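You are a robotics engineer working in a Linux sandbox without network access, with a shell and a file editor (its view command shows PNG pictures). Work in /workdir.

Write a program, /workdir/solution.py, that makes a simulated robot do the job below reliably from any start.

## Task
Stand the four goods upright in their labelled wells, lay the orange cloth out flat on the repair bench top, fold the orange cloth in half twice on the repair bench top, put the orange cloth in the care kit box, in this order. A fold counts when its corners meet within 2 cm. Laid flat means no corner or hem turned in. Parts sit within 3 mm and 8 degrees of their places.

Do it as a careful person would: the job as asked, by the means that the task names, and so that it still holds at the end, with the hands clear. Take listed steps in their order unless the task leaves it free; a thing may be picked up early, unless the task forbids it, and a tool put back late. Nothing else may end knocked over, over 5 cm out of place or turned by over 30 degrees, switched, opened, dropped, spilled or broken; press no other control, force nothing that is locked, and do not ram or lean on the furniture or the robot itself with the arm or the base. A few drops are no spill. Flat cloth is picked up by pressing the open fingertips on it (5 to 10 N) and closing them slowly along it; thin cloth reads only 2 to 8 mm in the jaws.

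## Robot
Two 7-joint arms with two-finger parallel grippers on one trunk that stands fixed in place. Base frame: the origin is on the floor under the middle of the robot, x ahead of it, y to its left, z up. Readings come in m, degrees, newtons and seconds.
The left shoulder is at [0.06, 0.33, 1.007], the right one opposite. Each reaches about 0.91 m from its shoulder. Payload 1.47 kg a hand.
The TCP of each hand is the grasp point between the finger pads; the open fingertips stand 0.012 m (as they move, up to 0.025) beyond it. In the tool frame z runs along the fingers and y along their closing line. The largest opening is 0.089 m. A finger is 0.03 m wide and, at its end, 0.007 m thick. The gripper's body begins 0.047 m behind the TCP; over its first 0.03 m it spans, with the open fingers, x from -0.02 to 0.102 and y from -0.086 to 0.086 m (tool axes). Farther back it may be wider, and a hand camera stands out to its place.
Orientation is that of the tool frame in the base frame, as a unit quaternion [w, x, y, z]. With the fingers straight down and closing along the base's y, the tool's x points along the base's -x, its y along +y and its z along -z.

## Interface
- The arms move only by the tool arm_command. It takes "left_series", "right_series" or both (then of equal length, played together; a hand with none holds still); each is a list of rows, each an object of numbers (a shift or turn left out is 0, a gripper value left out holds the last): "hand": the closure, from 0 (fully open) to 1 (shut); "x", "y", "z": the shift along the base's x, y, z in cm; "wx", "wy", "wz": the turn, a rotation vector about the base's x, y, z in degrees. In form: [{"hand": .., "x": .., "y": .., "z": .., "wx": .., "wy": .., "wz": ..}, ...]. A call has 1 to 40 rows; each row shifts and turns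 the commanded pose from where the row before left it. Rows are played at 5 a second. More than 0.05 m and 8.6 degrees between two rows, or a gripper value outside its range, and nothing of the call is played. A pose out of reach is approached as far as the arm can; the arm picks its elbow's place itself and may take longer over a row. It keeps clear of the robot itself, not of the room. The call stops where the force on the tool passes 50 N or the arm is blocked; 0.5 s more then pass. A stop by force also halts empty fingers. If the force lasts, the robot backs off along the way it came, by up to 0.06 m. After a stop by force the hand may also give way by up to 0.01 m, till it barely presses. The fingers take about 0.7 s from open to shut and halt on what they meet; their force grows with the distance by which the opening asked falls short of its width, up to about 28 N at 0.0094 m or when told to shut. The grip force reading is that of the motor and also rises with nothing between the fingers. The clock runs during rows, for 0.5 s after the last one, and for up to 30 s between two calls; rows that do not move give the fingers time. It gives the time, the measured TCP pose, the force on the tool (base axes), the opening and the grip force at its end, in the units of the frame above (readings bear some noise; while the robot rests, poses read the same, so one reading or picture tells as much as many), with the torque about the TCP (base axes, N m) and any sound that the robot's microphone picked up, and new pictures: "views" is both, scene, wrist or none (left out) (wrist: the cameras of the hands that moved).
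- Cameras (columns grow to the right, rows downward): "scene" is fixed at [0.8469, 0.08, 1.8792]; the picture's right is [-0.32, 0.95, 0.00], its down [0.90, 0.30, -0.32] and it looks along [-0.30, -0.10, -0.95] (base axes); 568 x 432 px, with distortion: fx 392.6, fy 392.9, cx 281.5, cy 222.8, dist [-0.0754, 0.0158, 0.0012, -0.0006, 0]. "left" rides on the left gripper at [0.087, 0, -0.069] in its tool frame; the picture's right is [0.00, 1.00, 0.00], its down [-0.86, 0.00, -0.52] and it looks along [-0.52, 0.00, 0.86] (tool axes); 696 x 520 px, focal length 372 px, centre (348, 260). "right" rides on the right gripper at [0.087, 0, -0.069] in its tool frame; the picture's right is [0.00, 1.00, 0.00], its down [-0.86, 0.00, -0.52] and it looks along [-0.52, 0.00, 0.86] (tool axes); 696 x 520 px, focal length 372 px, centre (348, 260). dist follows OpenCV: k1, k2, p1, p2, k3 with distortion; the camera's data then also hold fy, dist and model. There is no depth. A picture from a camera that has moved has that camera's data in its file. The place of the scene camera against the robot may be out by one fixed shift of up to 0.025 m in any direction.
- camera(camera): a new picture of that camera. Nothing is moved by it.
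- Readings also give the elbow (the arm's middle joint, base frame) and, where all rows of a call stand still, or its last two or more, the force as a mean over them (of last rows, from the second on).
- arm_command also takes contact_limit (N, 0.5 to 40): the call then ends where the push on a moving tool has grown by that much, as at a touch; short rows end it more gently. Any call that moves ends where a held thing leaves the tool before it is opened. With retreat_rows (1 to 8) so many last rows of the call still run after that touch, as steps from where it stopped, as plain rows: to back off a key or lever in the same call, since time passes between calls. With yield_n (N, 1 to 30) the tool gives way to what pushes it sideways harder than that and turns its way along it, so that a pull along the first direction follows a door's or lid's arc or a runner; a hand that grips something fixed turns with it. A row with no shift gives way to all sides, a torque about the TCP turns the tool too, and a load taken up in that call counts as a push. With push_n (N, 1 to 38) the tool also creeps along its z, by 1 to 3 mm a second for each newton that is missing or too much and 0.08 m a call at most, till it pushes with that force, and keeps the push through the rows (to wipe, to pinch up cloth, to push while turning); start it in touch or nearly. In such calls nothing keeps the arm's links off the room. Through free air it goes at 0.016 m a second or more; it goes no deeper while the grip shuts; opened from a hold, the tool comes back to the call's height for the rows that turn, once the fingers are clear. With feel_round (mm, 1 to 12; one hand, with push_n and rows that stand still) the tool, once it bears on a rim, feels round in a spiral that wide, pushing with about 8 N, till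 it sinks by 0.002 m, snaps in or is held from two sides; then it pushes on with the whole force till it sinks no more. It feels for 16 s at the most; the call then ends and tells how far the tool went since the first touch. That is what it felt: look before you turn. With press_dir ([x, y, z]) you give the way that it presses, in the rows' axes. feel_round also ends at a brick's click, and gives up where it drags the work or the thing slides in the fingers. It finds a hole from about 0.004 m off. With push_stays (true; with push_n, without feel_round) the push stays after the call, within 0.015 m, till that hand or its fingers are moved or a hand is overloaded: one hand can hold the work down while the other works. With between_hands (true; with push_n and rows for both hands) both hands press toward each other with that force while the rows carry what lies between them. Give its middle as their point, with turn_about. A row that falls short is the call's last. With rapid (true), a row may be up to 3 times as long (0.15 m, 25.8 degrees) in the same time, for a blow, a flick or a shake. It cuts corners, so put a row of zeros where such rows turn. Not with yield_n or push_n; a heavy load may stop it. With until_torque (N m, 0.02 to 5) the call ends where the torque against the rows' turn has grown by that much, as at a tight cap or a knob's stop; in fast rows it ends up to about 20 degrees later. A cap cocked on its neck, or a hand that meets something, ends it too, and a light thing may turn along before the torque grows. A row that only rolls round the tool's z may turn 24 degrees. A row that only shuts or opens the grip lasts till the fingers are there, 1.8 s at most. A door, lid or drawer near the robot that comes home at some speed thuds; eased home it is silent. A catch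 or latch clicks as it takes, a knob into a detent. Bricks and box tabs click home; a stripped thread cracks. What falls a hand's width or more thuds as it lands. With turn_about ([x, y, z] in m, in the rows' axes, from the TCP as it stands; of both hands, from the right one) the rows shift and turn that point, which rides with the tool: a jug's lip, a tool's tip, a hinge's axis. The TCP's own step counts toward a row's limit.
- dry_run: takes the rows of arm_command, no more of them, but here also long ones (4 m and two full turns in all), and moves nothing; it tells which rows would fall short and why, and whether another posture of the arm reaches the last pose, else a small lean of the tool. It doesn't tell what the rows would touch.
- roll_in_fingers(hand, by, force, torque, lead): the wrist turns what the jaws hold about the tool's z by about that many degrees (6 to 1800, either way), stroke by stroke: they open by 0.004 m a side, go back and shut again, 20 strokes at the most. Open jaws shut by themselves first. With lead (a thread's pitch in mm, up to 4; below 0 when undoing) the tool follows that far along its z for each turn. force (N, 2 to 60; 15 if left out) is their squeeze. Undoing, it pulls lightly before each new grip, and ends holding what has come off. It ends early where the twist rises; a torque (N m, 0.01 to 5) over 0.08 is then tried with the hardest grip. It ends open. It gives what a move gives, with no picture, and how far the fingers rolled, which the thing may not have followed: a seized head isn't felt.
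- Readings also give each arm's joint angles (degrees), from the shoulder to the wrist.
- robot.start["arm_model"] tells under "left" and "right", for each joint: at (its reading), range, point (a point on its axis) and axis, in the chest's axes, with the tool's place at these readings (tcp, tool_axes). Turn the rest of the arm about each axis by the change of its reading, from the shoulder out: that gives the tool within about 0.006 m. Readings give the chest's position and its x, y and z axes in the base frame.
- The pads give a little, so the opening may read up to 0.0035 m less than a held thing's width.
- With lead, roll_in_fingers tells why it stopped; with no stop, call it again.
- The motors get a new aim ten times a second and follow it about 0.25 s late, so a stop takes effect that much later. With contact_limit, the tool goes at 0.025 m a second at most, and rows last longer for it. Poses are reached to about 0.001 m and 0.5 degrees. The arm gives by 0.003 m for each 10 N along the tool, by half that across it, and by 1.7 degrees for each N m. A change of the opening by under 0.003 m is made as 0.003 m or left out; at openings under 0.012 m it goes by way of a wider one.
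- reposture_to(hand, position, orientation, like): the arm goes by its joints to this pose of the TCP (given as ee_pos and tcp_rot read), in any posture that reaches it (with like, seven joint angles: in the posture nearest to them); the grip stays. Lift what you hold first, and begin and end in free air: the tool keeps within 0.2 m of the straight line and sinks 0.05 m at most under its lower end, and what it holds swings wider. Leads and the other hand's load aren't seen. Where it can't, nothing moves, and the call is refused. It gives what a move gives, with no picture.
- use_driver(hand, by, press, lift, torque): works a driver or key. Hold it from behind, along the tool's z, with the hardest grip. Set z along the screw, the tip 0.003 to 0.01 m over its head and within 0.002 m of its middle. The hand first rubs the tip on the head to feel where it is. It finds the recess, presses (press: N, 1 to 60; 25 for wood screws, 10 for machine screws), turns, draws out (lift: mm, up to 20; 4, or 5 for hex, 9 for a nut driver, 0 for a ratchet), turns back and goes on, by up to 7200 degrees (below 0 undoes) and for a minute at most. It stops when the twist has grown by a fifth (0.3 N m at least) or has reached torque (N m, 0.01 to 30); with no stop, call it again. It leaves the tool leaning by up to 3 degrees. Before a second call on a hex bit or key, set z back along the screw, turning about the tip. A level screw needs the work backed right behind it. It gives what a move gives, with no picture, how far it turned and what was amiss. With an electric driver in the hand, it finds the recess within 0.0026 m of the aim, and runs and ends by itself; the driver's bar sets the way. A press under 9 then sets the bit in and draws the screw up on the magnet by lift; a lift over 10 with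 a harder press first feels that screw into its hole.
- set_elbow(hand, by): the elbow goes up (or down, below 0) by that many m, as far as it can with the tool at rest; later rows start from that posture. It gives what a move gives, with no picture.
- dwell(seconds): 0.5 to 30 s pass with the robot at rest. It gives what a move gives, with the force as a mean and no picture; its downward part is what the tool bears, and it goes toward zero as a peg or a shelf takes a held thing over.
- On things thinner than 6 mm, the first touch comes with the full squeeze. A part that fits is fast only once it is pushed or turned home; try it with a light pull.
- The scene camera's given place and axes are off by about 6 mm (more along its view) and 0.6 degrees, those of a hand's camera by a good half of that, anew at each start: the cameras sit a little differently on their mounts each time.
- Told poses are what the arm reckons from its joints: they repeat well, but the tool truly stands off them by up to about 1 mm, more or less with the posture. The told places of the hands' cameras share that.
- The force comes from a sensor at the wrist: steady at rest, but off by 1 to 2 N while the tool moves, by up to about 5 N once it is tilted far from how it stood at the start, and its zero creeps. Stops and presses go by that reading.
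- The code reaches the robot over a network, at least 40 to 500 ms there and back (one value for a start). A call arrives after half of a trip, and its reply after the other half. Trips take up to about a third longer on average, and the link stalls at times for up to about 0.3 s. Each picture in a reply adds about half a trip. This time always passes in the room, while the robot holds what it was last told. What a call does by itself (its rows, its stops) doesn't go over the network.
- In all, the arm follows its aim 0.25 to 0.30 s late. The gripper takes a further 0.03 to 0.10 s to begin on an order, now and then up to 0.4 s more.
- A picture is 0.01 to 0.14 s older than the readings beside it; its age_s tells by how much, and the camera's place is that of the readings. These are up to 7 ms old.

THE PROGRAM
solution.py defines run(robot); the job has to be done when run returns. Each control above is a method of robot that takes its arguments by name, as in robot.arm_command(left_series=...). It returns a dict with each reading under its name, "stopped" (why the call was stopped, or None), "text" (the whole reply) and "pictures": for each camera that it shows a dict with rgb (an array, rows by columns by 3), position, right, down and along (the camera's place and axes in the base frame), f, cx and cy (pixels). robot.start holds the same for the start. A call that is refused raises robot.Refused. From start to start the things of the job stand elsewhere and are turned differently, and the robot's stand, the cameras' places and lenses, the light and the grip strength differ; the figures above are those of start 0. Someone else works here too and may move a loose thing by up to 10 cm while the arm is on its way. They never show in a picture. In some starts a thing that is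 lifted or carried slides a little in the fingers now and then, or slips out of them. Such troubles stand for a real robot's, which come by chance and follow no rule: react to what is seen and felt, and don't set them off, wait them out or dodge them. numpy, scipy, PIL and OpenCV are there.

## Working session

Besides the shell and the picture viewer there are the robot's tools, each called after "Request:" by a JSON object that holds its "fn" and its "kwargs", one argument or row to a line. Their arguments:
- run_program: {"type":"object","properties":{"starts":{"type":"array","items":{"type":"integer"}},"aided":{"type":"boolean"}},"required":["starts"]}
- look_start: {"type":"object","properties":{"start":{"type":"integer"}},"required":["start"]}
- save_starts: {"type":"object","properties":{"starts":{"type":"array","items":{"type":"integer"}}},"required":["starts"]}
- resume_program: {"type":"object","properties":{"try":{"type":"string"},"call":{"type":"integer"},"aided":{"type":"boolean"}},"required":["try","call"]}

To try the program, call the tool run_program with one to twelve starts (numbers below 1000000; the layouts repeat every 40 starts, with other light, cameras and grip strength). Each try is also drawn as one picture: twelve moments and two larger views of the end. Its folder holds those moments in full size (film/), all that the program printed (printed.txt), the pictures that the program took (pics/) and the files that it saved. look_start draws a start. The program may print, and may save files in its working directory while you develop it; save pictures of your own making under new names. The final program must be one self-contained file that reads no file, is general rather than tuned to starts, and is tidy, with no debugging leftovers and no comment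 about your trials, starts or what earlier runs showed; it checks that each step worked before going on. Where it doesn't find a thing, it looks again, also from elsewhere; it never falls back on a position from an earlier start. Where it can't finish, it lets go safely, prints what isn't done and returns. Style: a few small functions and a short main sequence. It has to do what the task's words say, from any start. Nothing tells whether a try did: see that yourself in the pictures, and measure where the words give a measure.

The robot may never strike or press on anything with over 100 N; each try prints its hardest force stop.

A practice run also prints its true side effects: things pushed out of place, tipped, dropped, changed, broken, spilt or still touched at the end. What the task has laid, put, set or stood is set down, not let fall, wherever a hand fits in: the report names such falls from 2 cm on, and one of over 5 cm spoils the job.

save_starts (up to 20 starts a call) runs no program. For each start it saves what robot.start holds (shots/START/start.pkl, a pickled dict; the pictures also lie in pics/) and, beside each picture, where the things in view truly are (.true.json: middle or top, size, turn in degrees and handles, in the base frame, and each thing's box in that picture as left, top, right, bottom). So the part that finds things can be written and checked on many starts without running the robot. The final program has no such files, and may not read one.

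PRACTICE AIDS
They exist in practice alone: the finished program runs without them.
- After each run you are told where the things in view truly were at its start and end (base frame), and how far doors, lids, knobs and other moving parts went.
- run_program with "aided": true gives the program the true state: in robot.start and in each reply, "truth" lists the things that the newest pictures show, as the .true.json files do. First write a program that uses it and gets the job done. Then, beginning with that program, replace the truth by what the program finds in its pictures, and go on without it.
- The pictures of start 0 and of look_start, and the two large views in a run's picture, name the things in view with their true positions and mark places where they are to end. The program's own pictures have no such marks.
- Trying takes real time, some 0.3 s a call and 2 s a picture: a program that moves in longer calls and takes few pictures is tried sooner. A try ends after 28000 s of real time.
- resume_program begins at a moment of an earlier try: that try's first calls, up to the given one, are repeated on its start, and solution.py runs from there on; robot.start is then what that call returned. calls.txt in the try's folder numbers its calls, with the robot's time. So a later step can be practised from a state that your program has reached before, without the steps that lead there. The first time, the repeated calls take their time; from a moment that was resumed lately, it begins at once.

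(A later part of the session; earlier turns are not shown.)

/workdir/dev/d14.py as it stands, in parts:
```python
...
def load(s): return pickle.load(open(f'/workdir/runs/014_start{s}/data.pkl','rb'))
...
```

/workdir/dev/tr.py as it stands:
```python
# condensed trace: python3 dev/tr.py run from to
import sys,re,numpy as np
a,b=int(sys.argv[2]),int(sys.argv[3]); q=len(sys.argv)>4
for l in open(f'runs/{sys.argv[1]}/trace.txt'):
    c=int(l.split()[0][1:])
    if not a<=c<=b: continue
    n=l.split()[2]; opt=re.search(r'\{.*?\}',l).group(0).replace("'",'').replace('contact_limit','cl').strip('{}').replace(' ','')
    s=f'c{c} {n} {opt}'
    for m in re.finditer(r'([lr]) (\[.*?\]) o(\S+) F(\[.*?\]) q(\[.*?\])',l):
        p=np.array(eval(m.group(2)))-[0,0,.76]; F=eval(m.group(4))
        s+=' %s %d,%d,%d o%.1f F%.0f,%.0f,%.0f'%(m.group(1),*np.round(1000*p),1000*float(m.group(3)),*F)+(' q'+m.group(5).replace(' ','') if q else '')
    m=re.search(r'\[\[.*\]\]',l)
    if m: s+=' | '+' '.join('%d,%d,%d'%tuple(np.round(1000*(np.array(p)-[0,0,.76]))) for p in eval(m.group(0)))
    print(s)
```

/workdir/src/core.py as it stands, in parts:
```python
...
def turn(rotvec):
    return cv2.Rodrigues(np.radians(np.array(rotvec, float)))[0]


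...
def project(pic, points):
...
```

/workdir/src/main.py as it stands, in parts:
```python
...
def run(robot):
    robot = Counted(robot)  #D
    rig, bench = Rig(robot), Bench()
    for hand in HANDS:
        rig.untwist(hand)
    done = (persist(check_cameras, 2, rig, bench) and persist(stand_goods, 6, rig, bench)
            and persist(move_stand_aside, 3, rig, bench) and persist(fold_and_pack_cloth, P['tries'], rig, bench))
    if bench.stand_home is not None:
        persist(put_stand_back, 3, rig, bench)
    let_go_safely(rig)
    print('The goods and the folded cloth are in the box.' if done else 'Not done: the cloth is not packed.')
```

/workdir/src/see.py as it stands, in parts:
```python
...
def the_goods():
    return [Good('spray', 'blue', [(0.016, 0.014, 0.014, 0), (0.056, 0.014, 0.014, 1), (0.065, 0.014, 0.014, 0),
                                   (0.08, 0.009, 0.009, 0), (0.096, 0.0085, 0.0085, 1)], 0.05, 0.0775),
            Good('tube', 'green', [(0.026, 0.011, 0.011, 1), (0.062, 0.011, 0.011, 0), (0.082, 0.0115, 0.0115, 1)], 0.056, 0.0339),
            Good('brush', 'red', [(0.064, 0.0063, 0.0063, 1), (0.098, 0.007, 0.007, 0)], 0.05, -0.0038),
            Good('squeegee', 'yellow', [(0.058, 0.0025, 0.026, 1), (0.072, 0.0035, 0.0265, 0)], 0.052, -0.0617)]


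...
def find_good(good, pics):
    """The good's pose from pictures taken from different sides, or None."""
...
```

Request:
{"fn": "run_program", "kwargs": {
  "starts": [85,86,87,88,89,90,91,92,93,94,95,96],
  "aided": true
}}

```text
start 85: the program ran to its end; ended at 1251 s after 484 calls; force stops 0; side effects: ck cloth is still touched; picture: runs/041_start85/film.png
truly, at the start (base frame, m): screen spray middle [0.644, -0.273, 0.808], turned 106.0 degrees; green tube of cotton buds middle [0.721, -0.135, 0.801], turned 91.0 degrees; red dust brush middle [0.552, -0.187, 0.815], turned -94.0 degrees; yellow felt squeegee middle [0.548, -0.255, 0.802], turned -94.0 degrees; orange cloth middle [0.584, 0.086, 0.783], its own corners [[0.533, 0.084, 0.761], [0.576, -0.011, 0.761], [0.527, 0.031, 0.776], [0.64, 0.146, 0.767]], 21% lying open; repair bench top top [0.825, 0.36, 0.76], turned -90.0 degrees; care kit box top [0.615, 0.38, 0.764], turned -90.0 degrees; goods stand middle [0.553, -0.169, 0.771], turned -94.0 degrees; care kit box middle [0.65, 0.38, 0.773], turned -90.0 degrees
truly, at the end (base frame, m): screen spray middle [0.752, 0.457, 0.812], turned -120.0 degrees; green tube of cotton buds middle [0.751, 0.415, 0.805], turned -54.0 degrees; red dust brush middle [0.748, 0.376, 0.813], turned -34.0 degrees; yellow felt squeegee middle [0.743, 0.317, 0.8], turned -94.0 degrees; orange cloth middle [0.599, 0.004, 0.769], its own corners [[0.74, 0.074, 0.768], [0.488, 0.071, 0.816], [0.487, 0.075, 0.817], [0.738, 0.074, 0.766]], 44% lying open; repair bench top top [0.825, 0.36, 0.76], turned -90.0 degrees; care kit box top [0.611, 0.389, 0.764], turned -94.0 degrees; goods stand middle [0.643, -0.247, 0.771], turned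 0.0 degrees; care kit box middle [0.647, 0.387, 0.773], turned -94.0 degrees
truly, parts that move: tweezers leg turns from 0 (shut) to 5 (open) degrees: -0 at the start, -0 to -0 on the way, -0 at the end; holder clamp knob turns from 0 (shut) to 5400 (open) degrees: 0 at the start, 0 to 0 on the way, 0 at the end; holder jaw slides from 0 (shut) to 45 (open) mm: 0 at the start, 0 to 0 on the way, 0 at the end; heating plate knob turns from 0 (shut) to 120 (open) degrees: 0 at the start, 0 to 0 on the way, 0 at the end

start 86: the program ran to its end; ended at 1251 s after 490 calls; force stops 0; side effects: none; picture: runs/041_start86/film.png
truly, at the start (base frame, m): screen spray middle [0.711, -0.14, 0.814], turned -67.0 degrees; green tube of cotton buds middle [0.591, -0.147, 0.771], turned -97.0 degrees; red dust brush middle [0.671, -0.256, 0.815], turned -94.0 degrees; yellow felt squeegee middle [0.667, -0.324, 0.802], turned -94.0 degrees; orange cloth middle [0.583, 0.032, 0.784], its own corners [[0.537, 0.027, 0.761], [0.597, -0.037, 0.761], [0.516, -0.022, 0.761], [0.568, 0.155, 0.769]], 20% lying open; repair bench top top [0.825, 0.26, 0.76], turned -90.0 degrees; care kit box top [0.615, 0.28, 0.764], turned -90.0 degrees; bagged phone case middle [0.587, -0.823, 0.903], turned 160.0 degrees; bagged phone case middle [0.625, -0.823, 0.903], turned 160.0 degrees; bagged phone case middle [0.663, -0.823, 0.903], turned 160.0 degrees; bagged phone case middle [0.701, -0.823, 0.903], turned 160.0 degrees; bagged phone case middle [0.755, -0.823, 0.901], turned 160.0 degrees; care kit box middle [0.65, 0.28, 0.773], turned -90.0 degrees; bagged phone case middle [0.809, -0.823, 0.901], turned 160.0 degrees
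truly, at the end (base frame, m): screen spray middle [0.756, 0.356, 0.812], turned -38.0 degrees; green tube of cotton buds middle [0.756, 0.313, 0.805], turned -144.0 degrees; red dust brush middle [0.756, 0.274, 0.813], turned -118.0 degrees; yellow felt squeegee middle [0.756, 0.215, 0.8], turned -89.0 degrees; orange cloth middle [0.633, -0.063, 0.761], its own corners [[0.789, 0.072, 0.764], [0.517, 0.07, 0.77], [0.481, -0.202, 0.769], [0.774, -0.214, 0.761]], 99% lying open; repair bench top top [0.825, 0.26, 0.76], turned -90.0 degrees; care kit box top [0.619, 0.277, 0.764], turned -90.0 degrees; goods stand middle [0.643, -0.317, 0.771], turned 0.0 degrees; care kit box middle [0.654, 0.278, 0.773], turned -90.0 degrees; phone main board middle [0.84, 0.26, 0.761], turned -78.0 degrees; opened phone middle [0.988, -0.071, 0.768], turned -78.0 degrees
truly, parts that move: holder jaw slides from 0 (shut) to 45 (open) mm: 0 at the start, 0 to 0 on the way, 0 at the end; heating plate knob turns from 0 (shut) to 120 (open) degrees: 0 at the start, 0 to 0 on the way, 0 at the end; holder clamp knob turns from 0 (shut) to 5400 (open) degrees: 0 at the start, 0 to 0 on the way, 0 at the end

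start 87: the program ran to its end; ended at 1252 s after 541 calls; force stops 0; side effects: none; picture: runs/041_start87/film.png
truly, at the start (base frame, m): screen spray middle [0.528, -0.335, 0.808], turned -120.0 degrees; green tube of cotton buds middle [0.62, -0.259, 0.807], turned -134.0 degrees; red dust brush middle [0.673, -0.319, 0.815], turned -72.0 degrees; yellow felt squeegee middle [0.694, -0.384, 0.802], turned -72.0 degrees; orange cloth middle [0.563, -0.033, 0.786], its own corners [[0.515, -0.036, 0.761], [0.566, -0.123, 0.761], [0.5, -0.105, 0.782], [0.601, 0.07, 0.761]], 19% lying open; repair bench top top [0.825, 0.26, 0.76], turned -90.0 degrees; care kit box top [0.615, 0.28, 0.764], turned -90.0 degrees; bagged phone case middle [0.587, -0.823, 0.903], turned 160.0 degrees; care kit box middle [0.65, 0.28, 0.773], turned -90.0 degrees; bagged phone case middle [0.625, -0.823, 0.903], turned 160.0 degrees; bagged phone case middle [0.663, -0.823, 0.903], turned 160.0 degrees; bagged phone case middle [0.701, -0.823, 0.903], turned 160.0 degrees
truly, at the end (base frame, m): screen spray middle [0.745, 0.353, 0.812], turned -65.0 degrees; green tube of cotton buds middle [0.745, 0.308, 0.805], turned 6.0 degrees; red dust brush middle [0.745, 0.271, 0.813], turned 28.0 degrees; yellow felt squeegee middle [0.557, -0.021, 0.778], turned -121.0 degrees; orange cloth middle [0.576, -0.03, 0.772], its own corners [[0.526, -0.041, 0.761], [0.564, -0.132, 0.761], [0.498, -0.093, 0.761], [0.612, 0.078, 0.761]], 24% lying open; repair bench top top [0.825, 0.26, 0.76], turned -90.0 degrees; care kit box top [0.608, 0.274, 0.764], turned -90.0 degrees; goods stand middle [0.667, -0.301, 0.771], turned -72.0 degrees; care kit box middle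 [0.644, 0.274, 0.773], turned -90.0 degrees
truly, parts that move: holder jaw slides from 0 (shut) to 45 (open) mm: 0 at the start, 0 to 0 on the way, 0 at the end; heating plate knob turns from 0 (shut) to 120 (open) degrees: 0 at the start, 0 to 0 on the way, 0 at the end

start 88: the program ran to its end; ended at 1252 s after 514 calls; force stops 0; side effects: ck cloth is still touched; picture: runs/041_start88/film.png
truly, at the start (base frame, m): screen spray middle [0.503, -0.323, 0.774], turned 77.0 degrees; green tube of cotton buds middle [0.659, -0.248, 0.807], turned -111.0 degrees; red dust brush middle [0.611, -0.268, 0.815], turned -100.0 degrees; yellow felt squeegee middle [0.599, -0.335, 0.802], turned -100.0 degrees; orange cloth middle [0.578, -0.036, 0.78], its own corners [[0.52, -0.041, 0.761], [0.581, -0.135, 0.761], [0.531, -0.029, 0.765], [0.589, 0.086, 0.761]], 21% lying open; repair bench top top [0.825, 0.26, 0.76], turned -90.0 degrees; care kit box top [0.615, 0.28, 0.764], turned -90.0 degrees; goods stand middle [0.614, -0.25, 0.771], turned -100.0 degrees
truly, at the end (base frame, m): screen spray middle [0.754, 0.435, 0.812], turned -114.0 degrees; green tube of cotton buds middle [0.765, 0.393, 0.806], turned -41.0 degrees; red dust brush middle [0.773, 0.356, 0.814], turned -19.0 degrees; yellow felt squeegee middle [0.788, 0.3, 0.802], turned -75.0 degrees; orange cloth middle [0.647, 0.32, 0.774], its own corners [[0.68, 0.402, 0.792], [0.681, 0.4, 0.809], [0.683, 0.405, 0.805], [0.678, 0.398, 0.804]], 25% lying open; repair bench top top [0.825, 0.26, 0.76], turned -90.0 degrees; care kit box top [0.641, 0.325, 0.765], turned -75.0 degrees; care kit box middle [0.675, 0.334, 0.774], turned -75.0 degrees; job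 card middle [0.802, 0.534, 0.76], turned -93.0 degrees; phone main board middle [0.842, 0.259, 0.761], turned -79.0 degrees; screen cleaning sponge middle [0.9, 0.39, 0.77]; goods stand middle [0.644, -0.327, 0.771], turned 0.0 degrees; dial surface thermometer middle [0.91, 0.56, 0.766], turned -90.0 degrees; ink pad middle [0.827, 0.669, 0.768], turned -3.0 degrees; heating plate knob middle [0.992, 0.442, 0.796], turned to 0.0 degrees (shut 0.0, open 120.0); roll of masking tape middle [0.975, 0.255, 0.772], turned -90.0 degrees
truly, parts that move: holder jaw slides from 0 (shut) to 45 (open) mm: 0 at the start, 0 to 0 on the way, 0 at the end; heating plate knob turns from 0 (shut) to 120 (open) degrees: 0 at the start, 0 to 0 on the way, 0 at the end; holder clamp knob turns from 0 (shut) to 5400 (open) degrees: 0 at the start, 0 to 0 on the way, 0 at the end

start 89: the program ran to its end; ended at 1057 s after 453 calls; force stops 0; side effects: none; picture: runs/041_start89/film.png
truly, at the start (base frame, m): screen spray middle [0.483, -0.268, 0.808], turned 173.0 degrees; green tube of cotton buds middle [0.692, -0.263, 0.801], turned 115.0 degrees; red dust brush middle [0.573, -0.313, 0.815], turned -94.0 degrees; yellow felt squeegee middle [0.568, -0.381, 0.802], turned -94.0 degrees; orange cloth middle [0.57, 0.018, 0.783], its own corners [[0.513, 0.008, 0.761], [0.555, -0.096, 0.761], [0.508, -0.031, 0.78], [0.626, 0.09, 0.761]], 20% lying open; repair bench top top [0.825, 0.26, 0.76], turned -90.0 degrees; care kit box top [0.615, 0.28, 0.764], turned -90.0 degrees; bagged phone case middle [0.587, -0.823, 0.903], turned 160.0 degrees; bagged phone case middle [0.625, -0.823, 0.903], turned 160.0 degrees; bagged phone case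 middle [0.663, -0.823, 0.903], turned 160.0 degrees; care kit box middle [0.65, 0.28, 0.773], turned -90.0 degrees; bagged phone case middle [0.701, -0.823, 0.903], turned 160.0 degrees
truly, at the end (base frame, m): screen spray middle [0.752, 0.359, 0.812], turned -138.0 degrees; green tube of cotton buds middle [0.753, 0.314, 0.805], turned -140.0 degrees; red dust brush middle [0.752, 0.277, 0.813], turned -53.0 degrees; yellow felt squeegee middle [0.753, 0.218, 0.8], turned -89.0 degrees; orange cloth middle [0.629, 0.278, 0.767], its own corners [[0.678, 0.363, 0.771], [0.689, 0.355, 0.774], [0.689, 0.356, 0.768], [0.686, 0.354, 0.766]], 27% lying open; repair bench top top [0.825, 0.26, 0.76], turned -90.0 degrees; care kit box top [0.616, 0.279, 0.764], turned -90.0 degrees; goods stand middle [0.575, -0.296, 0.771], turned -94.0 degrees; care kit box middle [0.652, 0.28, 0.773], turned -90.0 degrees; phone main board middle [0.84, 0.26, 0.761], turned -78.0 degrees; job card middle [0.795, 0.5, 0.76], turned -90.0 degrees; screen cleaning sponge middle [0.9, 0.39, 0.77]
truly, parts that move: holder clamp knob turns from 0 (shut) to 5400 (open) degrees: 0 at the start, 0 to 0 on the way, 0 at the end; tweezers leg turns from 0 (shut) to 5 (open) degrees: -0 at the start, -0 to -0 on the way, -0 at the end; holder jaw slides from 0 (shut) to 45 (open) mm: 0 at the start, 0 to 0 on the way, 0 at the end
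The goods and the folded cloth are in the box.

start 90: the program ran to its end; ended at 1099 s after 388 calls; force stops 0; side effects: none; picture: runs/041_start90/film.png
truly, at the start (base frame, m): screen spray middle [0.505, -0.316, 0.808], turned 73.0 degrees; green tube of cotton buds middle [0.501, -0.43, 0.801], turned -67.0 degrees; red dust brush middle [0.642, -0.309, 0.815], turned -61.0 degrees; yellow felt squeegee middle [0.675, -0.369, 0.802], turned -61.0 degrees; orange cloth middle [0.613, 0.015, 0.777], its own corners [[0.577, -0.013, 0.761], [0.651, -0.088, 0.761], [0.57, -0.046, 0.769], [0.63, 0.166, 0.762]], 27% lying open; repair bench top top [0.825, 0.26, 0.76], turned -90.0 degrees; care kit box top [0.615, 0.28, 0.764], turned -90.0 degrees; bagged phone case middle [0.587, -0.823, 0.903], turned 160.0 degrees; bagged phone case middle [0.625, -0.823, 0.903], turned 160.0 degrees; bagged phone case middle [0.663, -0.823, 0.903], turned 160.0 degrees
truly, at the end (base frame, m): screen spray middle [0.75, 0.357, 0.812], turned 124.0 degrees; green tube of cotton buds middle [0.751, 0.314, 0.805], turned 4.0 degrees; red dust brush middle [0.751, 0.276, 0.813], turned 97.0 degrees; yellow felt squeegee middle [0.75, 0.218, 0.8], turned -90.0 degrees; orange cloth middle [0.616, 0.282, 0.767], its own corners [[0.673, 0.361, 0.774], [0.668, 0.357, 0.765], [0.67, 0.362, 0.766], [0.678, 0.361, 0.765]], 27% lying open; repair bench top top [0.825, 0.26, 0.76], turned -90.0 degrees; care kit box top [0.614, 0.279, 0.764], turned -90.0 degrees; care kit box middle [0.649, 0.279, 0.773], turned -90.0 degrees; goods stand middle [0.633, -0.295, 0.771], turned -61.0 degrees; phone main board middle [0.84, 0.26, 0.761], turned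 -78.0 degrees; job card middle [0.795, 0.5, 0.76], turned -90.0 degrees; screen cleaning sponge middle [0.9, 0.39, 0.77]
truly, parts that move: heating plate knob turns from 0 (shut) to 120 (open) degrees: 0 at the start, 0 to 0 on the way, 0 at the end; holder clamp knob turns from 0 (shut) to 5400 (open) degrees: 0 at the start, 0 to 0 on the way, 0 at the end; tweezers leg turns from 0 (shut) to 5 (open) degrees: -0 at the start, -0 to -0 on the way, -0 at the end; holder jaw slides from 0 (shut) to 45 (open) mm: 0 at the start, 0 to 0 on the way, 0 at the end
The goods and the folded cloth are in the box.

start 91: the program ran to its end; ended at 752 s after 276 calls; force stops 0; side effects: none; picture: runs/041_start91/film.png
truly, at the start (base frame, m): screen spray middle [0.514, -0.304, 0.808], turned 30.0 degrees; green tube of cotton buds middle [0.531, -0.182, 0.801], turned 23.0 degrees; red dust brush middle [0.624, -0.323, 0.815], turned -90.0 degrees; yellow felt squeegee middle [0.624, -0.391, 0.802], turned -90.0 degrees; orange cloth middle [0.599, -0.022, 0.782], its own corners [[0.548, -0.009, 0.761], [0.589, -0.1, 0.761], [0.546, -0.012, 0.806], [0.677, 0.06, 0.761]], 22% lying open; repair bench top top [0.825, 0.26, 0.76], turned -90.0 degrees; care kit box top [0.615, 0.28, 0.764], turned -90.0 degrees; care kit box middle [0.65, 0.28, 0.773], turned -90.0 degrees; bagged phone case middle [0.587, -0.823, 0.903], turned 160.0 degrees
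truly, at the end (base frame, m): screen spray middle [0.708, 0.332, 0.812], turned 94.0 degrees; green tube of cotton buds middle [0.72, 0.29, 0.805], turned 167.0 degrees; red dust brush middle [0.731, 0.254, 0.813], turned -28.0 degrees; yellow felt squeegee middle [0.594, 0.069, 0.763], turned -163.0 degrees; orange cloth middle [0.602, -0.03, 0.78], its own corners [[0.548, -0.011, 0.761], [0.59, -0.1, 0.761], [0.561, -0.011, 0.797], [0.679, 0.044, 0.761]], 22% lying open; repair bench top top [0.825, 0.26, 0.76], turned -90.0 degrees; care kit box top [0.6, 0.217, 0.764], turned -73.0 degrees; goods stand middle [0.624, -0.305, 0.771], turned -90.0 degrees
truly, parts that move: heating plate knob turns from 0 (shut) to 120 (open) degrees: 0 at the start, 0 to 0 on the way, 0 at the end
Not done: stand goods (the fingers missed the squeegee)
Not done: the cloth is not packed.

start 92: the program ran to its end; ended at 821 s after 344 calls; force stops 0; side effects: none; picture: runs/041_start92/film.png
truly, at the start (base frame, m): screen spray middle [0.578, -0.021, 0.774], turned 65.0 degrees; green tube of cotton buds middle [0.562, -0.221, 0.807], turned -134.0 degrees; red dust brush middle [0.619, -0.171, 0.815], turned -115.0 degrees; yellow felt squeegee middle [0.591, -0.233, 0.802], turned -115.0 degrees; orange cloth middle [0.651, 0.117, 0.782], its own corners [[0.601, 0.127, 0.763], [0.643, 0.03, 0.761], [0.601, 0.086, 0.763], [0.682, 0.232, 0.761]], 23% lying open; repair bench top top [0.825, 0.36, 0.76], turned -90.0 degrees; care kit box top [0.615, 0.38, 0.764], turned -90.0 degrees; goods stand middle [0.627, -0.155, 0.771], turned -115.0 degrees
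truly, at the end (base frame, m): screen spray middle [0.75, 0.458, 0.812], turned 132.0 degrees; green tube of cotton buds middle [0.749, 0.416, 0.805], turned -101.0 degrees; red dust brush middle [0.748, 0.376, 0.813], turned 13.0 degrees; yellow felt squeegee middle [0.749, 0.32, 0.8], turned -90.0 degrees; orange cloth middle [0.615, 0.379, 0.767], its own corners [[0.662, 0.459, 0.767], [0.658, 0.459, 0.767], [0.68, 0.46, 0.765], [0.678, 0.459, 0.776]], 27% lying open; repair bench top top [0.825, 0.36, 0.76], turned -90.0 degrees; care kit box top [0.613, 0.381, 0.764], turned -90.0 degrees; care kit box middle [0.648, 0.381, 0.773], turned -90.0 degrees; goods stand middle [0.625, -0.155, 0.771], turned -114.0 degrees; phone main board middle [0.84, 0.36, 0.761], turned -78.0 degrees; job card middle [0.795, 0.6, 0.76], turned -90.0 degrees
truly, parts that move: heating plate knob turns from 0 (shut) to 120 (open) degrees: 0 at the start, 0 to 0 on the way, 0 at the end; holder clamp knob turns from 0 (shut) to 5400 (open) degrees: 0 at the start, 0 to 0 on the way, 0 at the end
The goods and the folded cloth are in the box.

start 93: the program ran to its end; ended at 531 s after 194 calls; force stops 0; side effects: none; picture: runs/041_start93/film.png
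truly, at the start (base frame, m): screen spray middle [0.69, -0.277, 0.774], turned 86.0 degrees; green tube of cotton buds middle [0.584, -0.157, 0.801], turned 1.0 degrees; red dust brush middle [0.588, -0.346, 0.815], turned -96.0 degrees; yellow felt squeegee middle [0.581, -0.414, 0.802], turned -96.0 degrees; orange cloth middle [0.581, 0.023, 0.779], its own corners [[0.545, 0.006, 0.761], [0.627, -0.085, 0.761], [0.541, -0.038, 0.773], [0.594, 0.13, 0.761]], 22% lying open; repair bench top top [0.825, 0.26, 0.76], turned -90.0 degrees; care kit box top [0.615, 0.28, 0.764], turned -90.0 degrees; goods stand middle [0.59, -0.328, 0.771], turned -96.0 degrees
truly, at the end (base frame, m): screen spray middle [0.75, 0.356, 0.812], turned -22.0 degrees; green tube of cotton buds middle [0.868, 0.146, 0.771], turned 171.0 degrees; red dust brush middle [0.75, 0.275, 0.813], turned -54.0 degrees; yellow felt squeegee middle [0.751, 0.217, 0.8], turned -89.0 degrees; orange cloth middle [0.581, 0.023, 0.779], its own corners [[0.545, 0.006, 0.761], [0.627, -0.085, 0.761], [0.541, -0.038, 0.773], [0.594, 0.13, 0.761]], 22% lying open; repair bench top top [0.825, 0.26, 0.76], turned -90.0 degrees; care kit box top [0.614, 0.278, 0.764], turned -90.0 degrees; goods stand middle [0.59, -0.328, 0.771], turned -96.0 degrees; care kit box middle [0.649, 0.278, 0.773], turned -90.0 degrees
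truly, parts that move: heating plate knob turns from 0 (shut) to 120 (open) degrees: 0 at the start, 0 to 0 on the way, 0 at the end; holder clamp knob turns from 0 (shut) to 5400 (open) degrees: 0 at the start, 0 to 0 on the way, 0 at the end; tweezers leg turns from 0 (shut) to 5 (open) degrees: -0 at the start, -0 to -0 on the way, -0 at the end; holder jaw slides from 0 (shut) to 45 (open) mm: 0 at the start, 0 to 0 on the way, 0 at the end
Not done: stand goods (a pose is out of reach)
Not done: the cloth is not packed.

start 94: the program ran to its end; ended at 925 s after 436 calls; force stops 0; side effects: none; picture: runs/041_start94/film.png
truly, at the start (base frame, m): screen spray middle [0.693, -0.149, 0.808], turned 49.0 degrees; green tube of cotton buds middle [0.504, -0.353, 0.801], turned 100.0 degrees; red dust brush middle [0.57, -0.333, 0.815], turned -90.0 degrees; yellow felt squeegee middle [0.57, -0.401, 0.802], turned -90.0 degrees; orange cloth middle [0.604, 0.043, 0.78], its own corners [[0.573, 0.009, 0.761], [0.661, -0.053, 0.761], [0.599, -0.037, 0.787], [0.622, 0.167, 0.775]], 24% lying open; repair bench top top [0.825, 0.26, 0.76], turned -90.0 degrees; care kit box top [0.615, 0.28, 0.764], turned -90.0 degrees; goods stand middle [0.57, -0.315, 0.771], turned -90.0 degrees; care kit box middle [0.65, 0.28, 0.773], turned -90.0 degrees
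truly, at the end (base frame, m): screen spray middle [0.751, 0.356, 0.812], turned 78.0 degrees; green tube of cotton buds middle [0.749, 0.31, 0.805], turned -128.0 degrees; red dust brush middle [0.915, 0.108, 0.778], turned 94.0 degrees; yellow felt squeegee middle [0.749, 0.215, 0.8], turned -91.0 degrees; orange cloth middle [0.604, 0.043, 0.78], its own corners [[0.573, 0.009, 0.761], [0.661, -0.053, 0.761], [0.599, -0.037, 0.787], [0.622, 0.167, 0.775]], 24% lying open; repair bench top top [0.825, 0.26, 0.76], turned -90.0 degrees; care kit box top [0.613, 0.279, 0.764], turned -91.0 degrees; goods stand middle [0.57, -0.315, 0.771], turned -90.0 degrees; care kit box middle [0.648, 0.279, 0.773], turned -91.0 degrees
truly, parts that move: heating plate knob turns from 0 (shut) to 120 (open) degrees: 0 at the start, 0 to 0 on the way, 0 at the end; holder clamp knob turns from 0 (shut) to 5400 (open) degrees: 0 at the start, 0 to 0 on the way, 0 at the end
Not done: stand goods (not in its well: brush)
Not done: the cloth is not packed.

start 95: the program ran to its end; ended at 491 s after 201 calls; force stops 0; side effects: none; picture: runs/041_start95/film.png
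truly, at the start (base frame, m): screen spray middle [0.692, -0.261, 0.808], turned 20.0 degrees; green tube of cotton buds middle [0.506, -0.354, 0.801], turned -122.0 degrees; red dust brush middle [0.57, -0.383, 0.815], turned -90.0 degrees; yellow felt squeegee middle [0.57, -0.451, 0.802], turned -90.0 degrees; orange cloth middle [0.648, -0.056, 0.783], its own corners [[0.604, -0.063, 0.761], [0.667, -0.157, 0.761], [0.608, -0.116, 0.764], [0.666, 0.042, 0.761]], 21% lying open; repair bench top top [0.825, 0.21, 0.76], turned -90.0 degrees; care kit box top [0.615, 0.23, 0.764], turned -90.0 degrees; bagged phone case middle [0.587, -0.873, 0.903], turned 160.0 degrees
truly, at the end (base frame, m): screen spray middle [0.752, 0.309, 0.812], turned 35.0 degrees; green tube of cotton buds middle [0.752, 0.265, 0.805], turned 20.0 degrees; red dust brush middle [0.752, 0.226, 0.813], turned -45.0 degrees; yellow felt squeegee middle [0.838, 0.08, 0.763], turned 158.0 degrees; orange cloth middle [0.648, -0.056, 0.783], its own corners [[0.604, -0.063, 0.761], [0.667, -0.157, 0.761], [0.608, -0.116, 0.764], [0.666, 0.042, 0.761]], 21% lying open; repair bench top top [0.825, 0.21, 0.76], turned -90.0 degrees; care kit box top [0.615, 0.23, 0.764], turned -90.0 degrees; goods stand middle [0.57, -0.364, 0.771], turned -90.0 degrees
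truly, parts that move: heating plate knob turns from 0 (shut) to 120 (open) degrees: 0 at the start, 0 to 0 on the way, 0 at the end; tweezers leg turns from 0 (shut) to 5 (open) degrees: -0 at the start, -0 to -0 on the way, -0 at the end; holder jaw slides from 0 (shut) to 45 (open) mm: 0 at the start, 0 to 0 on the way, 0 at the end
Not done: stand goods (a pose is out of reach)
Not done: the cloth is not packed.

start 96: the program ran to its end; ended at 1026 s after 402 calls; force stops 0; side effects: none; picture: runs/041_start96/film.png
truly, at the start (base frame, m): screen spray middle [0.605, -0.413, 0.814], turned -103.0 degrees; green tube of cotton buds middle [0.675, -0.134, 0.801], turned -55.0 degrees; red dust brush middle [0.56, -0.346, 0.815], turned -88.0 degrees; yellow felt squeegee middle [0.562, -0.414, 0.802], turned -88.0 degrees; orange cloth middle [0.647, 0.046, 0.783], its own corners [[0.605, 0.036, 0.761], [0.66, -0.052, 0.761], [0.59, -0.006, 0.761], [0.676, 0.148, 0.761]], 23% lying open; repair bench top top [0.825, 0.26, 0.76], turned -90.0 degrees; care kit box top [0.615, 0.28, 0.764], turned -90.0 degrees; goods stand middle [0.559, -0.328, 0.771], turned -88.0 degrees
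truly, at the end (base frame, m): screen spray middle [0.761, 0.354, 0.812], turned 82.0 degrees; green tube of cotton buds middle [0.762, 0.31, 0.805], turned -34.0 degrees; red dust brush middle [0.76, 0.272, 0.813], turned -44.0 degrees; yellow felt squeegee middle [0.76, 0.214, 0.8], turned 91.0 degrees; orange cloth middle [0.633, 0.275, 0.767], its own corners [[0.689, 0.354, 0.767], [0.689, 0.351, 0.765], [0.693, 0.351, 0.766], [0.696, 0.353, 0.767]], 27% lying open; repair bench top top [0.825, 0.26, 0.76], turned -90.0 degrees; care kit box top [0.624, 0.278, 0.764], turned -91.0 degrees; goods stand middle [0.56, -0.329, 0.771], turned -89.0 degrees; care kit box middle [0.659, 0.277, 0.773], turned -91.0 degrees; phone main board middle [0.84, 0.26, 0.761], turned -78.0 degrees; job card middle [0.795, 0.5, 0.76], turned -90.0 degrees; screen cleaning sponge middle [0.9, 0.39, 0.77]
truly, parts that move: holder clamp knob turns from 0 (shut) to 5400 (open) degrees: 0 at the start, 0 to 0 on the way, 0 at the end; tweezers leg turns from 0 (shut) to 5 (open) degrees: -0 at the start, -0 to -0 on the way, -0 at the end; holder jaw slides from 0 (shut) to 45 (open) mm: 0 at the start, 0 to 0 on the way, 0 at the end; heating plate knob turns from 0 (shut) to 120 (open) degrees: 0 at the start, 0 to 0 on the way, 0 at the end
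The goods and the folded cloth are in the box.
```

```bash
cd /workdir; python3 dev/sm.py 041 | sed 's/c[0-9]*=//g; s/stand_goods //g; s/the fingers //g; s/stopped in row//g' | cut -c1-520; grep -h -A12 Traceback runs/041_*/log.txt | grep Error | sort | uniq -c
```

```text
85 <c75  16 (left hand): the held thing le> <c160 a pose is out of reach> spread spread FLIP FLIP .82 FLIP .82 DRAG spread FLIP FLIP 1.01 fold 15mm1 fold < if r.get('time_s',0)>P.get('limit',1e9): raise KeyError('tim> < KeyError: 'time cap'>
86 <c52 practice drop> spread spread FLIP FLIP 1.02 fold 7mm1 fold 6mm2 pack 250mm2 DRAG spread spread spread FLIP FLIP 1.03 FLIP 1.02 FLIP 1.03 FLIP 1.03 FLIP < if r.get('time_s',0)>P.get('limit',1e9): raise KeyError('tim> < KeyError: 'time cap'>
87 <c120 practice drop> <c169 missed the squeegee> <c361 not in its well: squeegee> < if r.get('time_s',0)>P.get('limit',1e9): raise KeyError('tim> < KeyError: 'time cap'>
88 <c108 practice drop> <c169  5 (left hand): the held thing lef> <c205 a pose is out of reach> <c241 missed the spray> <c285 not in its well: spray> spread spread spread FLIP FLIP 1.00 fold 9mm1 fold 11mm2 pack < if r.get('time_s',0)>P.get('limit',1e9): raise KeyError('tim> < KeyError: 'time cap'>
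89 <c52 practice drop> DRAG DRAG DRAG spread FLIP FLIP 1.00 FLIP <c323 missed> <c325 missed the edge of the cloth> FLIP 1.03 fold 13mm1 fold 16mm2 pack 13mm2
90 <c73 practice drop> spread spread FLIP FLIP 1.04 fold 12mm1 fold 18mm2 pack 11mm2
91 <c91  15 (right hand): the held thing l> <c115 practice drop> <c168 missed the squeegee> <c199 missed the squeegee> <c242 missed the squeegee> <c272 missed the squeegee>
92 <c97 practice drop> spread spread FLIP <c203 missed> <c205 missed the edge of the cloth> FLIP FLIP 1.04 fold 18mm1 fold 24mm2 pack 22mm2
93 <c31 practice drop> <c147 a pose is out of reach> <c158 a pose is out of reach> <c169 a pose is out of reach> <c180 a pose is out of reach> <c191 a pose is out of reach>
94 <c74 practice drop> <c176 not in its well: brush> <c240 not in its well: brush> <c305 not in its well: brush> <c370 not in its well: brush> <c435 not in its well: brush>
95 <c106 practice drop> <c156 a pose is out of reach> <c166 a pose is out of reach> <c176 a pose is out of reach> <c187 a pose is out of reach> <c197 a pose is out of reach>
96 <c43 practice drop> <c133  12 (left hand): the held thing le> spread spread FLIP FLIP 1.03 fold 6mm1 fold 7mm2 pack 7mm2
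```

```bash
cd /workdir; for s in 87 91; do echo == $s; awk '/practice drop/{p=1} p' runs/041_start$s/log.txt | grep -E "sees squeegee|TROUBLE|NUDGE|MOVE|released" | sed 's/ t[0-9]* r[0-9]*//; s/squeegee//; s/stand_goods//' | sed -E 's/([0-9]\.[0-9]{3})[0-9]/\1/g' | cut -c1-130 | head -22; done
```

```text
== 87
[c120] TROUBLE  practice drop
[c146] l sees  0.81 tilt 90 err [-12.5, -1.2, -2.3] yawerr 5.0 true [0.689, 0.307, 0.78] tilt 69
[c150] l sees  0.80 tilt 90 err [-11.1, 1.0, -2.4] yawerr 0.0 true [0.689, 0.307, 0.78] tilt 69
[c150] MOVE  left pick [0.654, 0.308, 0.787] -1.000 [44.993, -0.785] to [0.685, 0.1, 0.76] 99.815 [7.671, -44.341]
[c159] released  0.80 tilt 0 err [-4.0, 26.0, 33.0] yawerr -0.2 true [0.689, 0.074, 0.763] tilt 90 o 0.068 0.088 F [ 0.7 -0.8 -0.4
[c164] l sees  0.96 tilt 90 err [-1.0, 1.1, 1.2] yawerr -0.0 true [0.689, 0.074, 0.763] tilt 90
[c164] MOVE  left pick [0.684, 0.096, 0.787] 100.000 [5.209, -29.544] to [0.747, 0.217, 0.764] -0.562 [59.997, -0.589]
[c169] TROUBLE  the fingers missed the 
[c177] NUDGE  left [-0.173, 0.984] -80.000 [0.0, -0.0]
[c187] r sees  0.85 tilt 90 err [-4.8, -9.0, -0.5] yawerr -90.0 true [0.683, -0.001, 0.763] tilt 90
[c191] r sees  0.95 tilt 90 err [0.6, -11.4, 1.2] yawerr -1.0 true [0.683, -0.001, 0.763] tilt 90
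[c191] MOVE  right pick [0.687, -0.033, 0.787] -81.000 [-4.693, 29.630] to [0.735, -0.075, 0.76] 29.052 [52.450, 29.136]
[c200] released  0.95 tilt 0 err [-2.0, 0.0, 0.0] yawerr 0.1 true [0.737, -0.075, 0.796] tilt 180 o 0.025 0.068 F [ 0.3 -0.3 -0.4]
[c206] l sees  0.72 tilt 9 err [3.4, 2.0, 12.9] yawerr 0.0 true [0.737, -0.075, 0.796] tilt 180
[c206] MOVE  right pick [0.740, -0.074, 0.835] 28.643 [13.037, 10.008] to [0.76, -0.05, 0.76] -28.479 [21.974, -11.921]
[c215] released  0.72 tilt 0 err [36.0, -21.0, 33.0] yawerr 0.5 true [0.724, -0.029, 0.763] tilt 90 o 0.088 0.069 F [ 0.4 -0.2 -0.
[c220] l sees  0.95 tilt 90 err [0.5, 0.2, 0.9] yawerr -1.0 true [0.724, -0.029, 0.763] tilt 90
[c224] l sees  0.96 tilt 90 err [0.3, 0.5, 1.6] yawerr 0.0 true [0.724, -0.029, 0.763] tilt 90
[c224] MOVE  left pick [0.735, -0.034, 0.786] -29.000 [13.119, -7.272] to [0.596, -0.025, 0.762] 180.000 [-15.0, 0.0]
[c233] released  0.96 tilt 90 err [4.0, 2.0, -21.5] yawerr 3.0 true [0.556, -0.027, 0.784] tilt 101 o 0.068 0.069 F [ 0.5  0.1 -0.
[c238] l sees  0.84 tilt 90 err [-1.3, -0.5, -3.8] yawerr -1.0 true [0.556, -0.027, 0.784] tilt 101
[c238] MOVE  left pick [0.533, -0.026, 0.789] 176.000 [29.926, -2.092] to [0.747, 0.217, 0.764] -0.562 [59.997, -0.589]
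== 91
[c115] TROUBLE  practice drop
[c132] r sees  0.80 tilt 90 err [5.3, 16.3, -10.2] yawerr -10.0 true [0.572, 0.147, 0.777] tilt 112
[c132] NUDGE  left [-0.173, -0.984] 80.000 [-0.0, -0.0]
[c146] r sees  0.96 tilt 90 err [-1.5, 13.3, -0.5] yawerr 0.0 true [0.573, 0.14, 0.763] tilt 90
[c146] NUDGE  left [0.173, -0.984] 90.000 [-0.0, 0.0]
[c160] r sees  0.87 tilt 90 err [-2.9, 12.6, -0.1] yawerr 1.0 true [0.579, 0.114, 0.763] tilt 90
[c165] l sees  0.92 tilt 90 err [-2.1, 12.3, -0.1] yawerr 0.0 true [0.579, 0.114, 0.763] tilt 90
[c165] MOVE  left pick [0.574, 0.147, 0.787] 96.000 [3.135, -29.835] to [0.750, 0.219, 0.764] 0.062 [60.0, 0.065]
[c168] TROUBLE  the fingers missed the 
[c177] NUDGE  left [0.173, -0.984] 96.000 [-0.0, 0.0]
[c191] r sees  0.68 tilt 90 err [-4.4, 12.9, -0.5] yawerr -0.0 true [0.587, 0.088, 0.763] tilt 90
[c196] l sees  0.91 tilt 90 err [-3.2, 12.4, -0.5] yawerr 0.0 true [0.587, 0.088, 0.763] tilt 90
[c196] MOVE  left pick [0.578, 0.121, 0.787] 103.000 [6.748, -29.231] to [0.750, 0.211, 0.764] 6.375 [59.629, 6.662]
[c199] TROUBLE  the fingers missed the 
[c208] NUDGE  left [0.173, -0.984] 103.000 [-0.0, -0.0]
[c222] r sees  0.57 tilt 90 err [2.7, 13.4, -0.5] yawerr 87.0 true [0.591, 0.076, 0.763] tilt 90
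[c222] NUDGE  right [0.173, -0.984] 12.000 [-0.0, 0.0]
[c234] r sees  0.72 tilt 90 err [-1.5, 9.9, 5.5] yawerr -0.0 true [0.591, 0.077, 0.763] tilt 90
[c238] r sees  0.97 tilt 90 err [-4.3, 11.4, -0.9] yawerr 0.0 true [0.591, 0.077, 0.763] tilt 90
[c238] MOVE  right pick [0.582, 0.103, 0.783] -75.000 [0.0, 0.0] to [0.596, -0.3, 0.762] -0.000 [0.0, 0.0]
[c242] TROUBLE  the fingers missed the 
[c250] NUDGE  left [0.173, -0.984] 105.000 [-0.0, 0.0]
```

```bash
cd /workdir && for s in 88; do echo == $s; awk '/c169/{p=1} p' runs/041_start$s/log.txt | grep -E "sees spray|TROUBLE|NUDGE|MOVE|released|box" | sed 's/ t[0-9]* r[0-9]*//; s/spray//; s/stand_goods//; s/\] \[[01].*//' | sed -E 's/([0-9]\.[0-9]{3})[0-9]/\1/g' | cut -c1-130 | head -34; done
```

```text
== 88
[c169] TROUBLE  stopped in row 5 (left hand): the held thing left the tool; the commanded pose is now the measured one
[c174] box [0.650, 0.278, -0.75
[c195] l sees  0.77 tilt 90 err [1.0, -1.0, -2.3] true [0.553, 0.195, 0.787] tilt 79
[c199] l sees  0.75 tilt 90 err [2.1, 0.7, 0.5] true [0.553, 0.195, 0.787] tilt 79
[c199] MOVE  left pick [0.543, 0.194, 0.793] 4.000 [59.853, 4.185] to [0.751, 0.354, 0.764] 109.250 [9.890, -28.322]
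[c205] TROUBLE  a pose is out of reach
[c212] box [0.674, 0.332, 14.75
[c233] l sees  0.87 tilt 0 err [4.2, -3.1, -7.6] true [0.758, 0.344, 0.835] tilt 1
[c237] l sees  0.88 tilt 0 err [-1.9, -3.0, -2.7] true [0.758, 0.344, 0.835] tilt 1
[c237] MOVE  left pick [0.756, 0.341, 0.845] -55.000 [0.0, 0.0] to [0.751, 0.433, 0.764] -50.250 [0.0, 0.0]
[c241] TROUBLE  the fingers missed the 
[c246] box [0.674, 0.332, 14.687
[c285] TROUBLE  not in its well: 
[c288] box [0.674, 0.333, 14.687
[c296] l sees  0.90 tilt 0 err [-2.4, -3.0, -2.5] true [0.758, 0.344, 0.835] tilt 1
[c296] MOVE  left pick [0.752, 0.340, 0.845] 5.000 [14.942, 1.307] to [0.751, 0.433, 0.764] -55.312 [8.536, -12.334]
[c303] box [0.676, 0.325, 14.562
[c305] box [0.674, 0.333, 14.75
[c307] box [0.672, 0.341, 14.562
[c316] l sees  0.86 tilt 0 err [-2.2, -2.7, -1.9] true [0.754, 0.435, 0.812] tilt 1
[c316] released  0.86 tilt 0 err [-2.2, -2.7, -1.9] true [0.754, 0.435, 0.812] tilt 1 WELL [2.5, 0.3, 0.0] o 0.088 0.088 F [ 0.5 -
[c336] MOVE spread
[c360] MOVE spread
[c381] MOVE spread
[c397] MOVE turn_over
[c416] MOVE turn_over
[c432] MOVE fold
[c457] MOVE fold
[c490] MOVE pack
[c493] box [0.674, 0.333, 14.687
```

```bash
cd /workdir && python3 dev/tr.py 041_start87 167 182 | cut -d'|' -f1 | tr '\n' ';'; echo; python3 dev/tr.py 041_start91 167 169 | cut -d'|' -f1| tr '\n' ';'; echo; python3 dev/tr.py 041_start88 200 208 q | cut -d'|' -f1; cat > dev/e20.py <<'E'
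import pickle,sys,glob,re,numpy as np,cv2
sys.path.insert(0,'/workdir'); import solution as S
D=[]
for f in sorted(glob.glob('runs/*/look_*.pkl')):
    p=pickle.load(open(f,'rb'))
    for g in S.the_goods()[2:]:
        t=next((t for n,t in p['truth'].items() if g.name in n),None)
        if not t or abs(t['tilt']-90)>30 or t['call']<int(f[-7:-4]): continue
        uv=[S.project(q,t['centre']) for q in p['pics']]
        if not all(40<u<650 and 40<v<480 for u,v in uv): continue
        pose=S.find_good(g,p['pics'])
        if pose is None: continue
        D.append((f,g.name,p['pics'],pose,t))
pickle.dump(D,open('v/lying.pkl','wb')); print(len(D), D[0][4])
E
python3 dev/e20.py
```

```text
c167 n17  l 685,95,156 o67.9 F1,-1,-0 ;c168 n5 cl:6 l 684,97,28 o67.9 F1,-1,-0 ;c169 n2  l 685,97,29 o0.0 F-0,0,2 ;c170 n2  l 684,96,27 o49.9 F1,-1,-0 ;c171 n8  l 685,97,157 o49.9 F0,-1,-0 ;c172 n18  l 409,461,297 o49.9 F0,0,0 ;c173 n9  l 628,281,352 o88.9 F-0,-0,-0 ;c175 n9  l 410,459,298 o88.9 F0,-0,0 ;c176 n12  r 590,-79,372 o88.9 F1,0,0 ;c178 n12  r 409,-462,296 o88.9 F0,0,-0 ;c179 n14  l 685,92,160 o25.7 F0,-0,-0 ;c180 n5 cl:3 l 685,91,27 o25.7 F0,-0,-0 ;c181 n10 push_n:3 l 679,125,25 o26.1 F0,-2,4 ;c182 n7  l 678,126,158 o25.7 F0,0,-0 ;
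c167 n17  l 574,149,157 o67.6 F-0,0,0 ;c168 n5 cl:6 l 575,148,50 o67.6 F0,-0,1 ;c169 n2  l 575,148,50 o81.7 F-0,-1,0 ;
c200 n10  l 410,460,297 o88.8 F0,-0,0 q[-130,45,130,124,-33,84,10] 
c202 n10  l 543,195,147 o43.5 F0,-0,0 q[-76,-39,99,156,1,-33,46] 
c203 n5 cl:6 l 544,194,33 o43.5 F0,-1,-0 q[-94,-61,123,150,9,-47,59] 
c204 n2  l 544,195,33 o30.1 F1,-0,0 q[-94,-61,124,150,9,-47,59] 
c205 n27  l 754,360,125 o27.5 F-3,-0,26 q[-166,-54,134,66,68,79,71] 
c206 n4 cl:3 l 755,361,125 o27.5 F-0,0,3 q[-166,-54,133,66,69,79,70] 
c207 n2  l 755,361,124 o41.3 F0,0,-0 q[-165,-54,133,67,69,79,70] 
c208 n4  l 755,361,157 o41.3 F0,0,0 q[-166,-53,132,64,68,82,73] 
98 {'name': 'yellow felt squeegee', 'centre': [0.826, 0.213, 0.764], 'size': [0.053, 0.007, 0.072], 'yaw': -90.0, 'tilt': 90, 'foot_top_z': [0.76, 0.768], 'call': 148}
```

```bash
cd /workdir && cat > dev/e21.py <<'E'
import pickle,sys,glob,re,numpy as np,cv2
from itertools import product
from scipy.ndimage import map_coordinates
sys.path.insert(0,'/workdir'); import solution as S
D=pickle.load(open('v/lying.pkl','rb')); G={g.name:g for g in S.the_goods()}; T=[]; E=[]
for f,n,pics,pose,t in D:
    g=G[n]; end=g.rings[0,-1,2]; mid=pose[0]+pose[1][:,2]*end/2
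    if pose[1][2,2]>.7: continue
    s=1000*(np.array(t['centre'])-mid)[:2]@pose[1][:2,2]
    if abs(s)<3: continue
    right=pose if s>0 else (pose[0] + end * pose[1][:, 2], pose[1] * [1, -1, -1])
    E.append((f,g,pics,right,s>0))
if __name__=='__main__':
  for n in ('brush','squeegee'): print(n,sum(e[4] for e in E if e[1].name==n),sum(e[1].name==n for e in E))
  for f,g,pics,right,ok in [e for e in E if not e[4]][:12]:
    Y,Z=np.meshgrid(np.arange(-40,40,.7)/1000,np.arange(-35,110,.7)/1000,indexing='ij')
    pts=right[0]+np.stack([0*Y,Y,Z],-1)@right[1].T
    for p in pics:
        uv=np.float32(S.project(p,pts)); T.append(cv2.remap(p['rgb'],uv[...,0],uv[...,1],1)[...,::-1])
  T+=[T[0]*0]*(-len(T)%6)
  cv2.imwrite('v/m.png',np.vstack([np.hstack(T[k:k+6]) for k in range(0,len(T),6)]))
E
python3 dev/e21.py
```

```text
brush 39 40
squeegee 27 40
```

View /workdir/v/m.png

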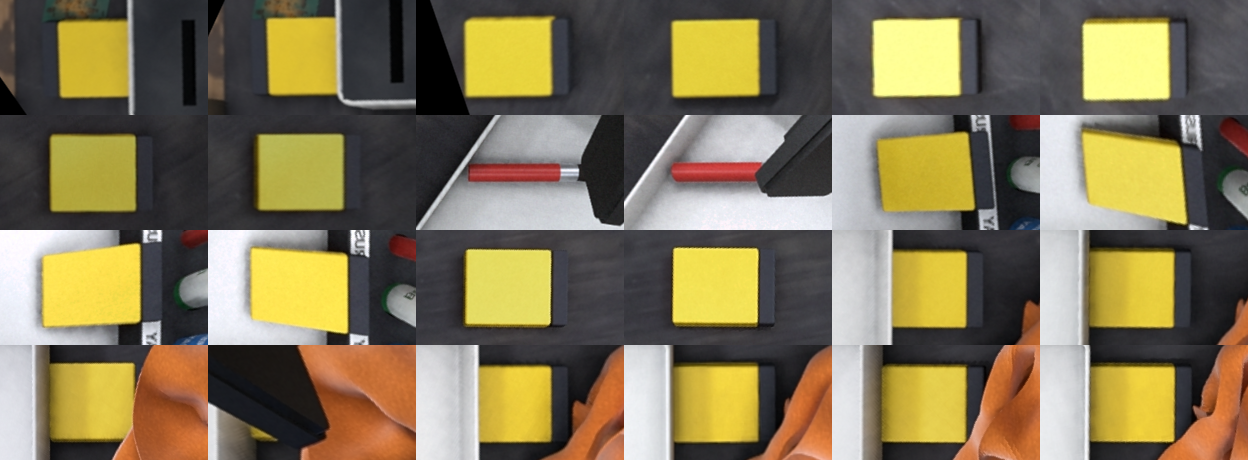

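```bash
cd /workdir && cat > dev/e22.py <<'E'
from e21 import *
def col(g,pics,pose,z0,z1):
    pts=np.array(list(product([0], g.half[1]*np.linspace(-0.7,0.7,9), np.linspace(z0,z1,6))))
    P=pose[0]+pts@pose[1].T+(0,0,g.half[0]*(not g.round))
    return np.concatenate([cv2.remap(np.float32(p['rgb']),np.float32(S.project(p,P))[None],None,1)[0] for p in pics])
out=[]
for f,g,pics,right,ok in E:
    if g.name!='squeegee': continue
    mid=right[0]+right[1][:,2]*.029; r=[]
    for k in range(4):
        A=right[1]@S.turn([90*k,0,0]); c=col(g,pics,(mid-.029*A[:,2],A),.060,.069)
        r.append(100*np.median((c[:,2]-c[:,0])/(c[:,2]+c[:,0]+20)))
    out.append('%d:%d%s'%(r[0],max(r[1:]),'' if r[0]>max(r[1:]) else '!'+f[5:16]))
print(*out)
E
PYTHONPATH=dev python3 dev/e22.py
```

```text
Traceback (most recent call last):
  File "/workdir/dev/e22.py", line 1, in <module>
    from e21 import *
  File "/workdir/dev/e21.py", line 1, in <module>
    import pickle,sys,glob,re,numpy as np,cv2
ModuleNotFoundError: No module named 'cv2'
```

```bash
cd /workdir && python3 dev/e22.py
```

```text
6:3 8:3 7:3 7:2 7:2 7:2 7:3 7:3 7:3 7:3 7:3 6:1 6:1 6:1 6:0 7:2 6:1 6:1 6:1 7:2 6:1 8:1 8:1 8:1 7:1 1:1 6:1 7:2 6:1 7:3 7:3 7:-54 8:2 7:2 -56:1!041_start91 7:2 6:2 -50:1!041_start91 5:2 7:3
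```

```bash
cd /workdir && cat >> dev/e22.py <<'E'
for name in('squeegee','brush'):
  out=[]
  for f,g,pics,right,ok in E:
    if g.name!=name: continue
    end=g.rings[0,-1,2]; mid=right[0]+right[1][:,2]*end/2; r=[]
    for k in ((0,2) if g.round else range(4)):
        A=right[1]@S.turn([90*k,0,0]); c=col(g,pics,(mid-end/2*A[:,2],A),end+.003,end+.011)
        r.append(100*np.mean(((c[:,2]-c[:,0])/(c[:,2]+c[:,0]+20)).clip(0.02,.07)))
    out.append('%.1f:%.1f%s'%(r[0],max(r[1:]),'' if r[0]>max(r[1:]) else '!'))
  print(*out)
E
python3 dev/e22.py | tail -2
```

```text
6.1:4.2 6.2:3.8 6.5:3.0 6.4:2.6 6.5:2.7 6.4:2.6 5.2:3.6 5.7:3.9 6.1:3.2 6.5:3.1 6.4:3.1 5.6:2.3 6.4:2.2 5.7:2.2 6.7:3.2 6.5:2.8 6.1:2.3 5.9:2.5 6.0:2.4 6.1:2.5 5.6:2.2 6.7:2.1 6.6:2.0 6.8:2.1 6.8:2.1 4.5:2.0 5.2:2.1 5.9:2.9 6.5:2.3 6.4:3.3 6.6:3.2 6.1:2.0 6.8:2.9 6.8:2.7 2.0:3.6! 6.8:2.9 5.5:2.8 2.0:3.7! 4.8:2.8 6.0:3.7
2.8:2.0 3.0:2.0 3.0:2.2 2.6:2.0 2.9:3.3! 3.0:3.4! 2.5:3.2! 2.6:3.2! 2.4:3.2! 2.1:3.1! 2.1:3.6! 2.2:3.7! 2.1:3.6! 2.1:3.7! 2.1:3.4! 2.2:3.6! 2.2:3.5! 2.2:3.6! 2.1:3.4! 2.2:3.6! 2.1:3.6! 2.1:3.5! 2.1:3.6! 2.1:3.5! 2.1:3.3! 4.1:2.4 2.7:2.2 2.7:2.4 2.4:2.4! 2.7:2.8! 3.4:3.5! 3.5:2.8 3.2:2.0 3.5:2.0 3.0:2.1 3.3:2.6 2.8:2.7 3.3:2.4 3.2:2.6 3.7:2.9
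```

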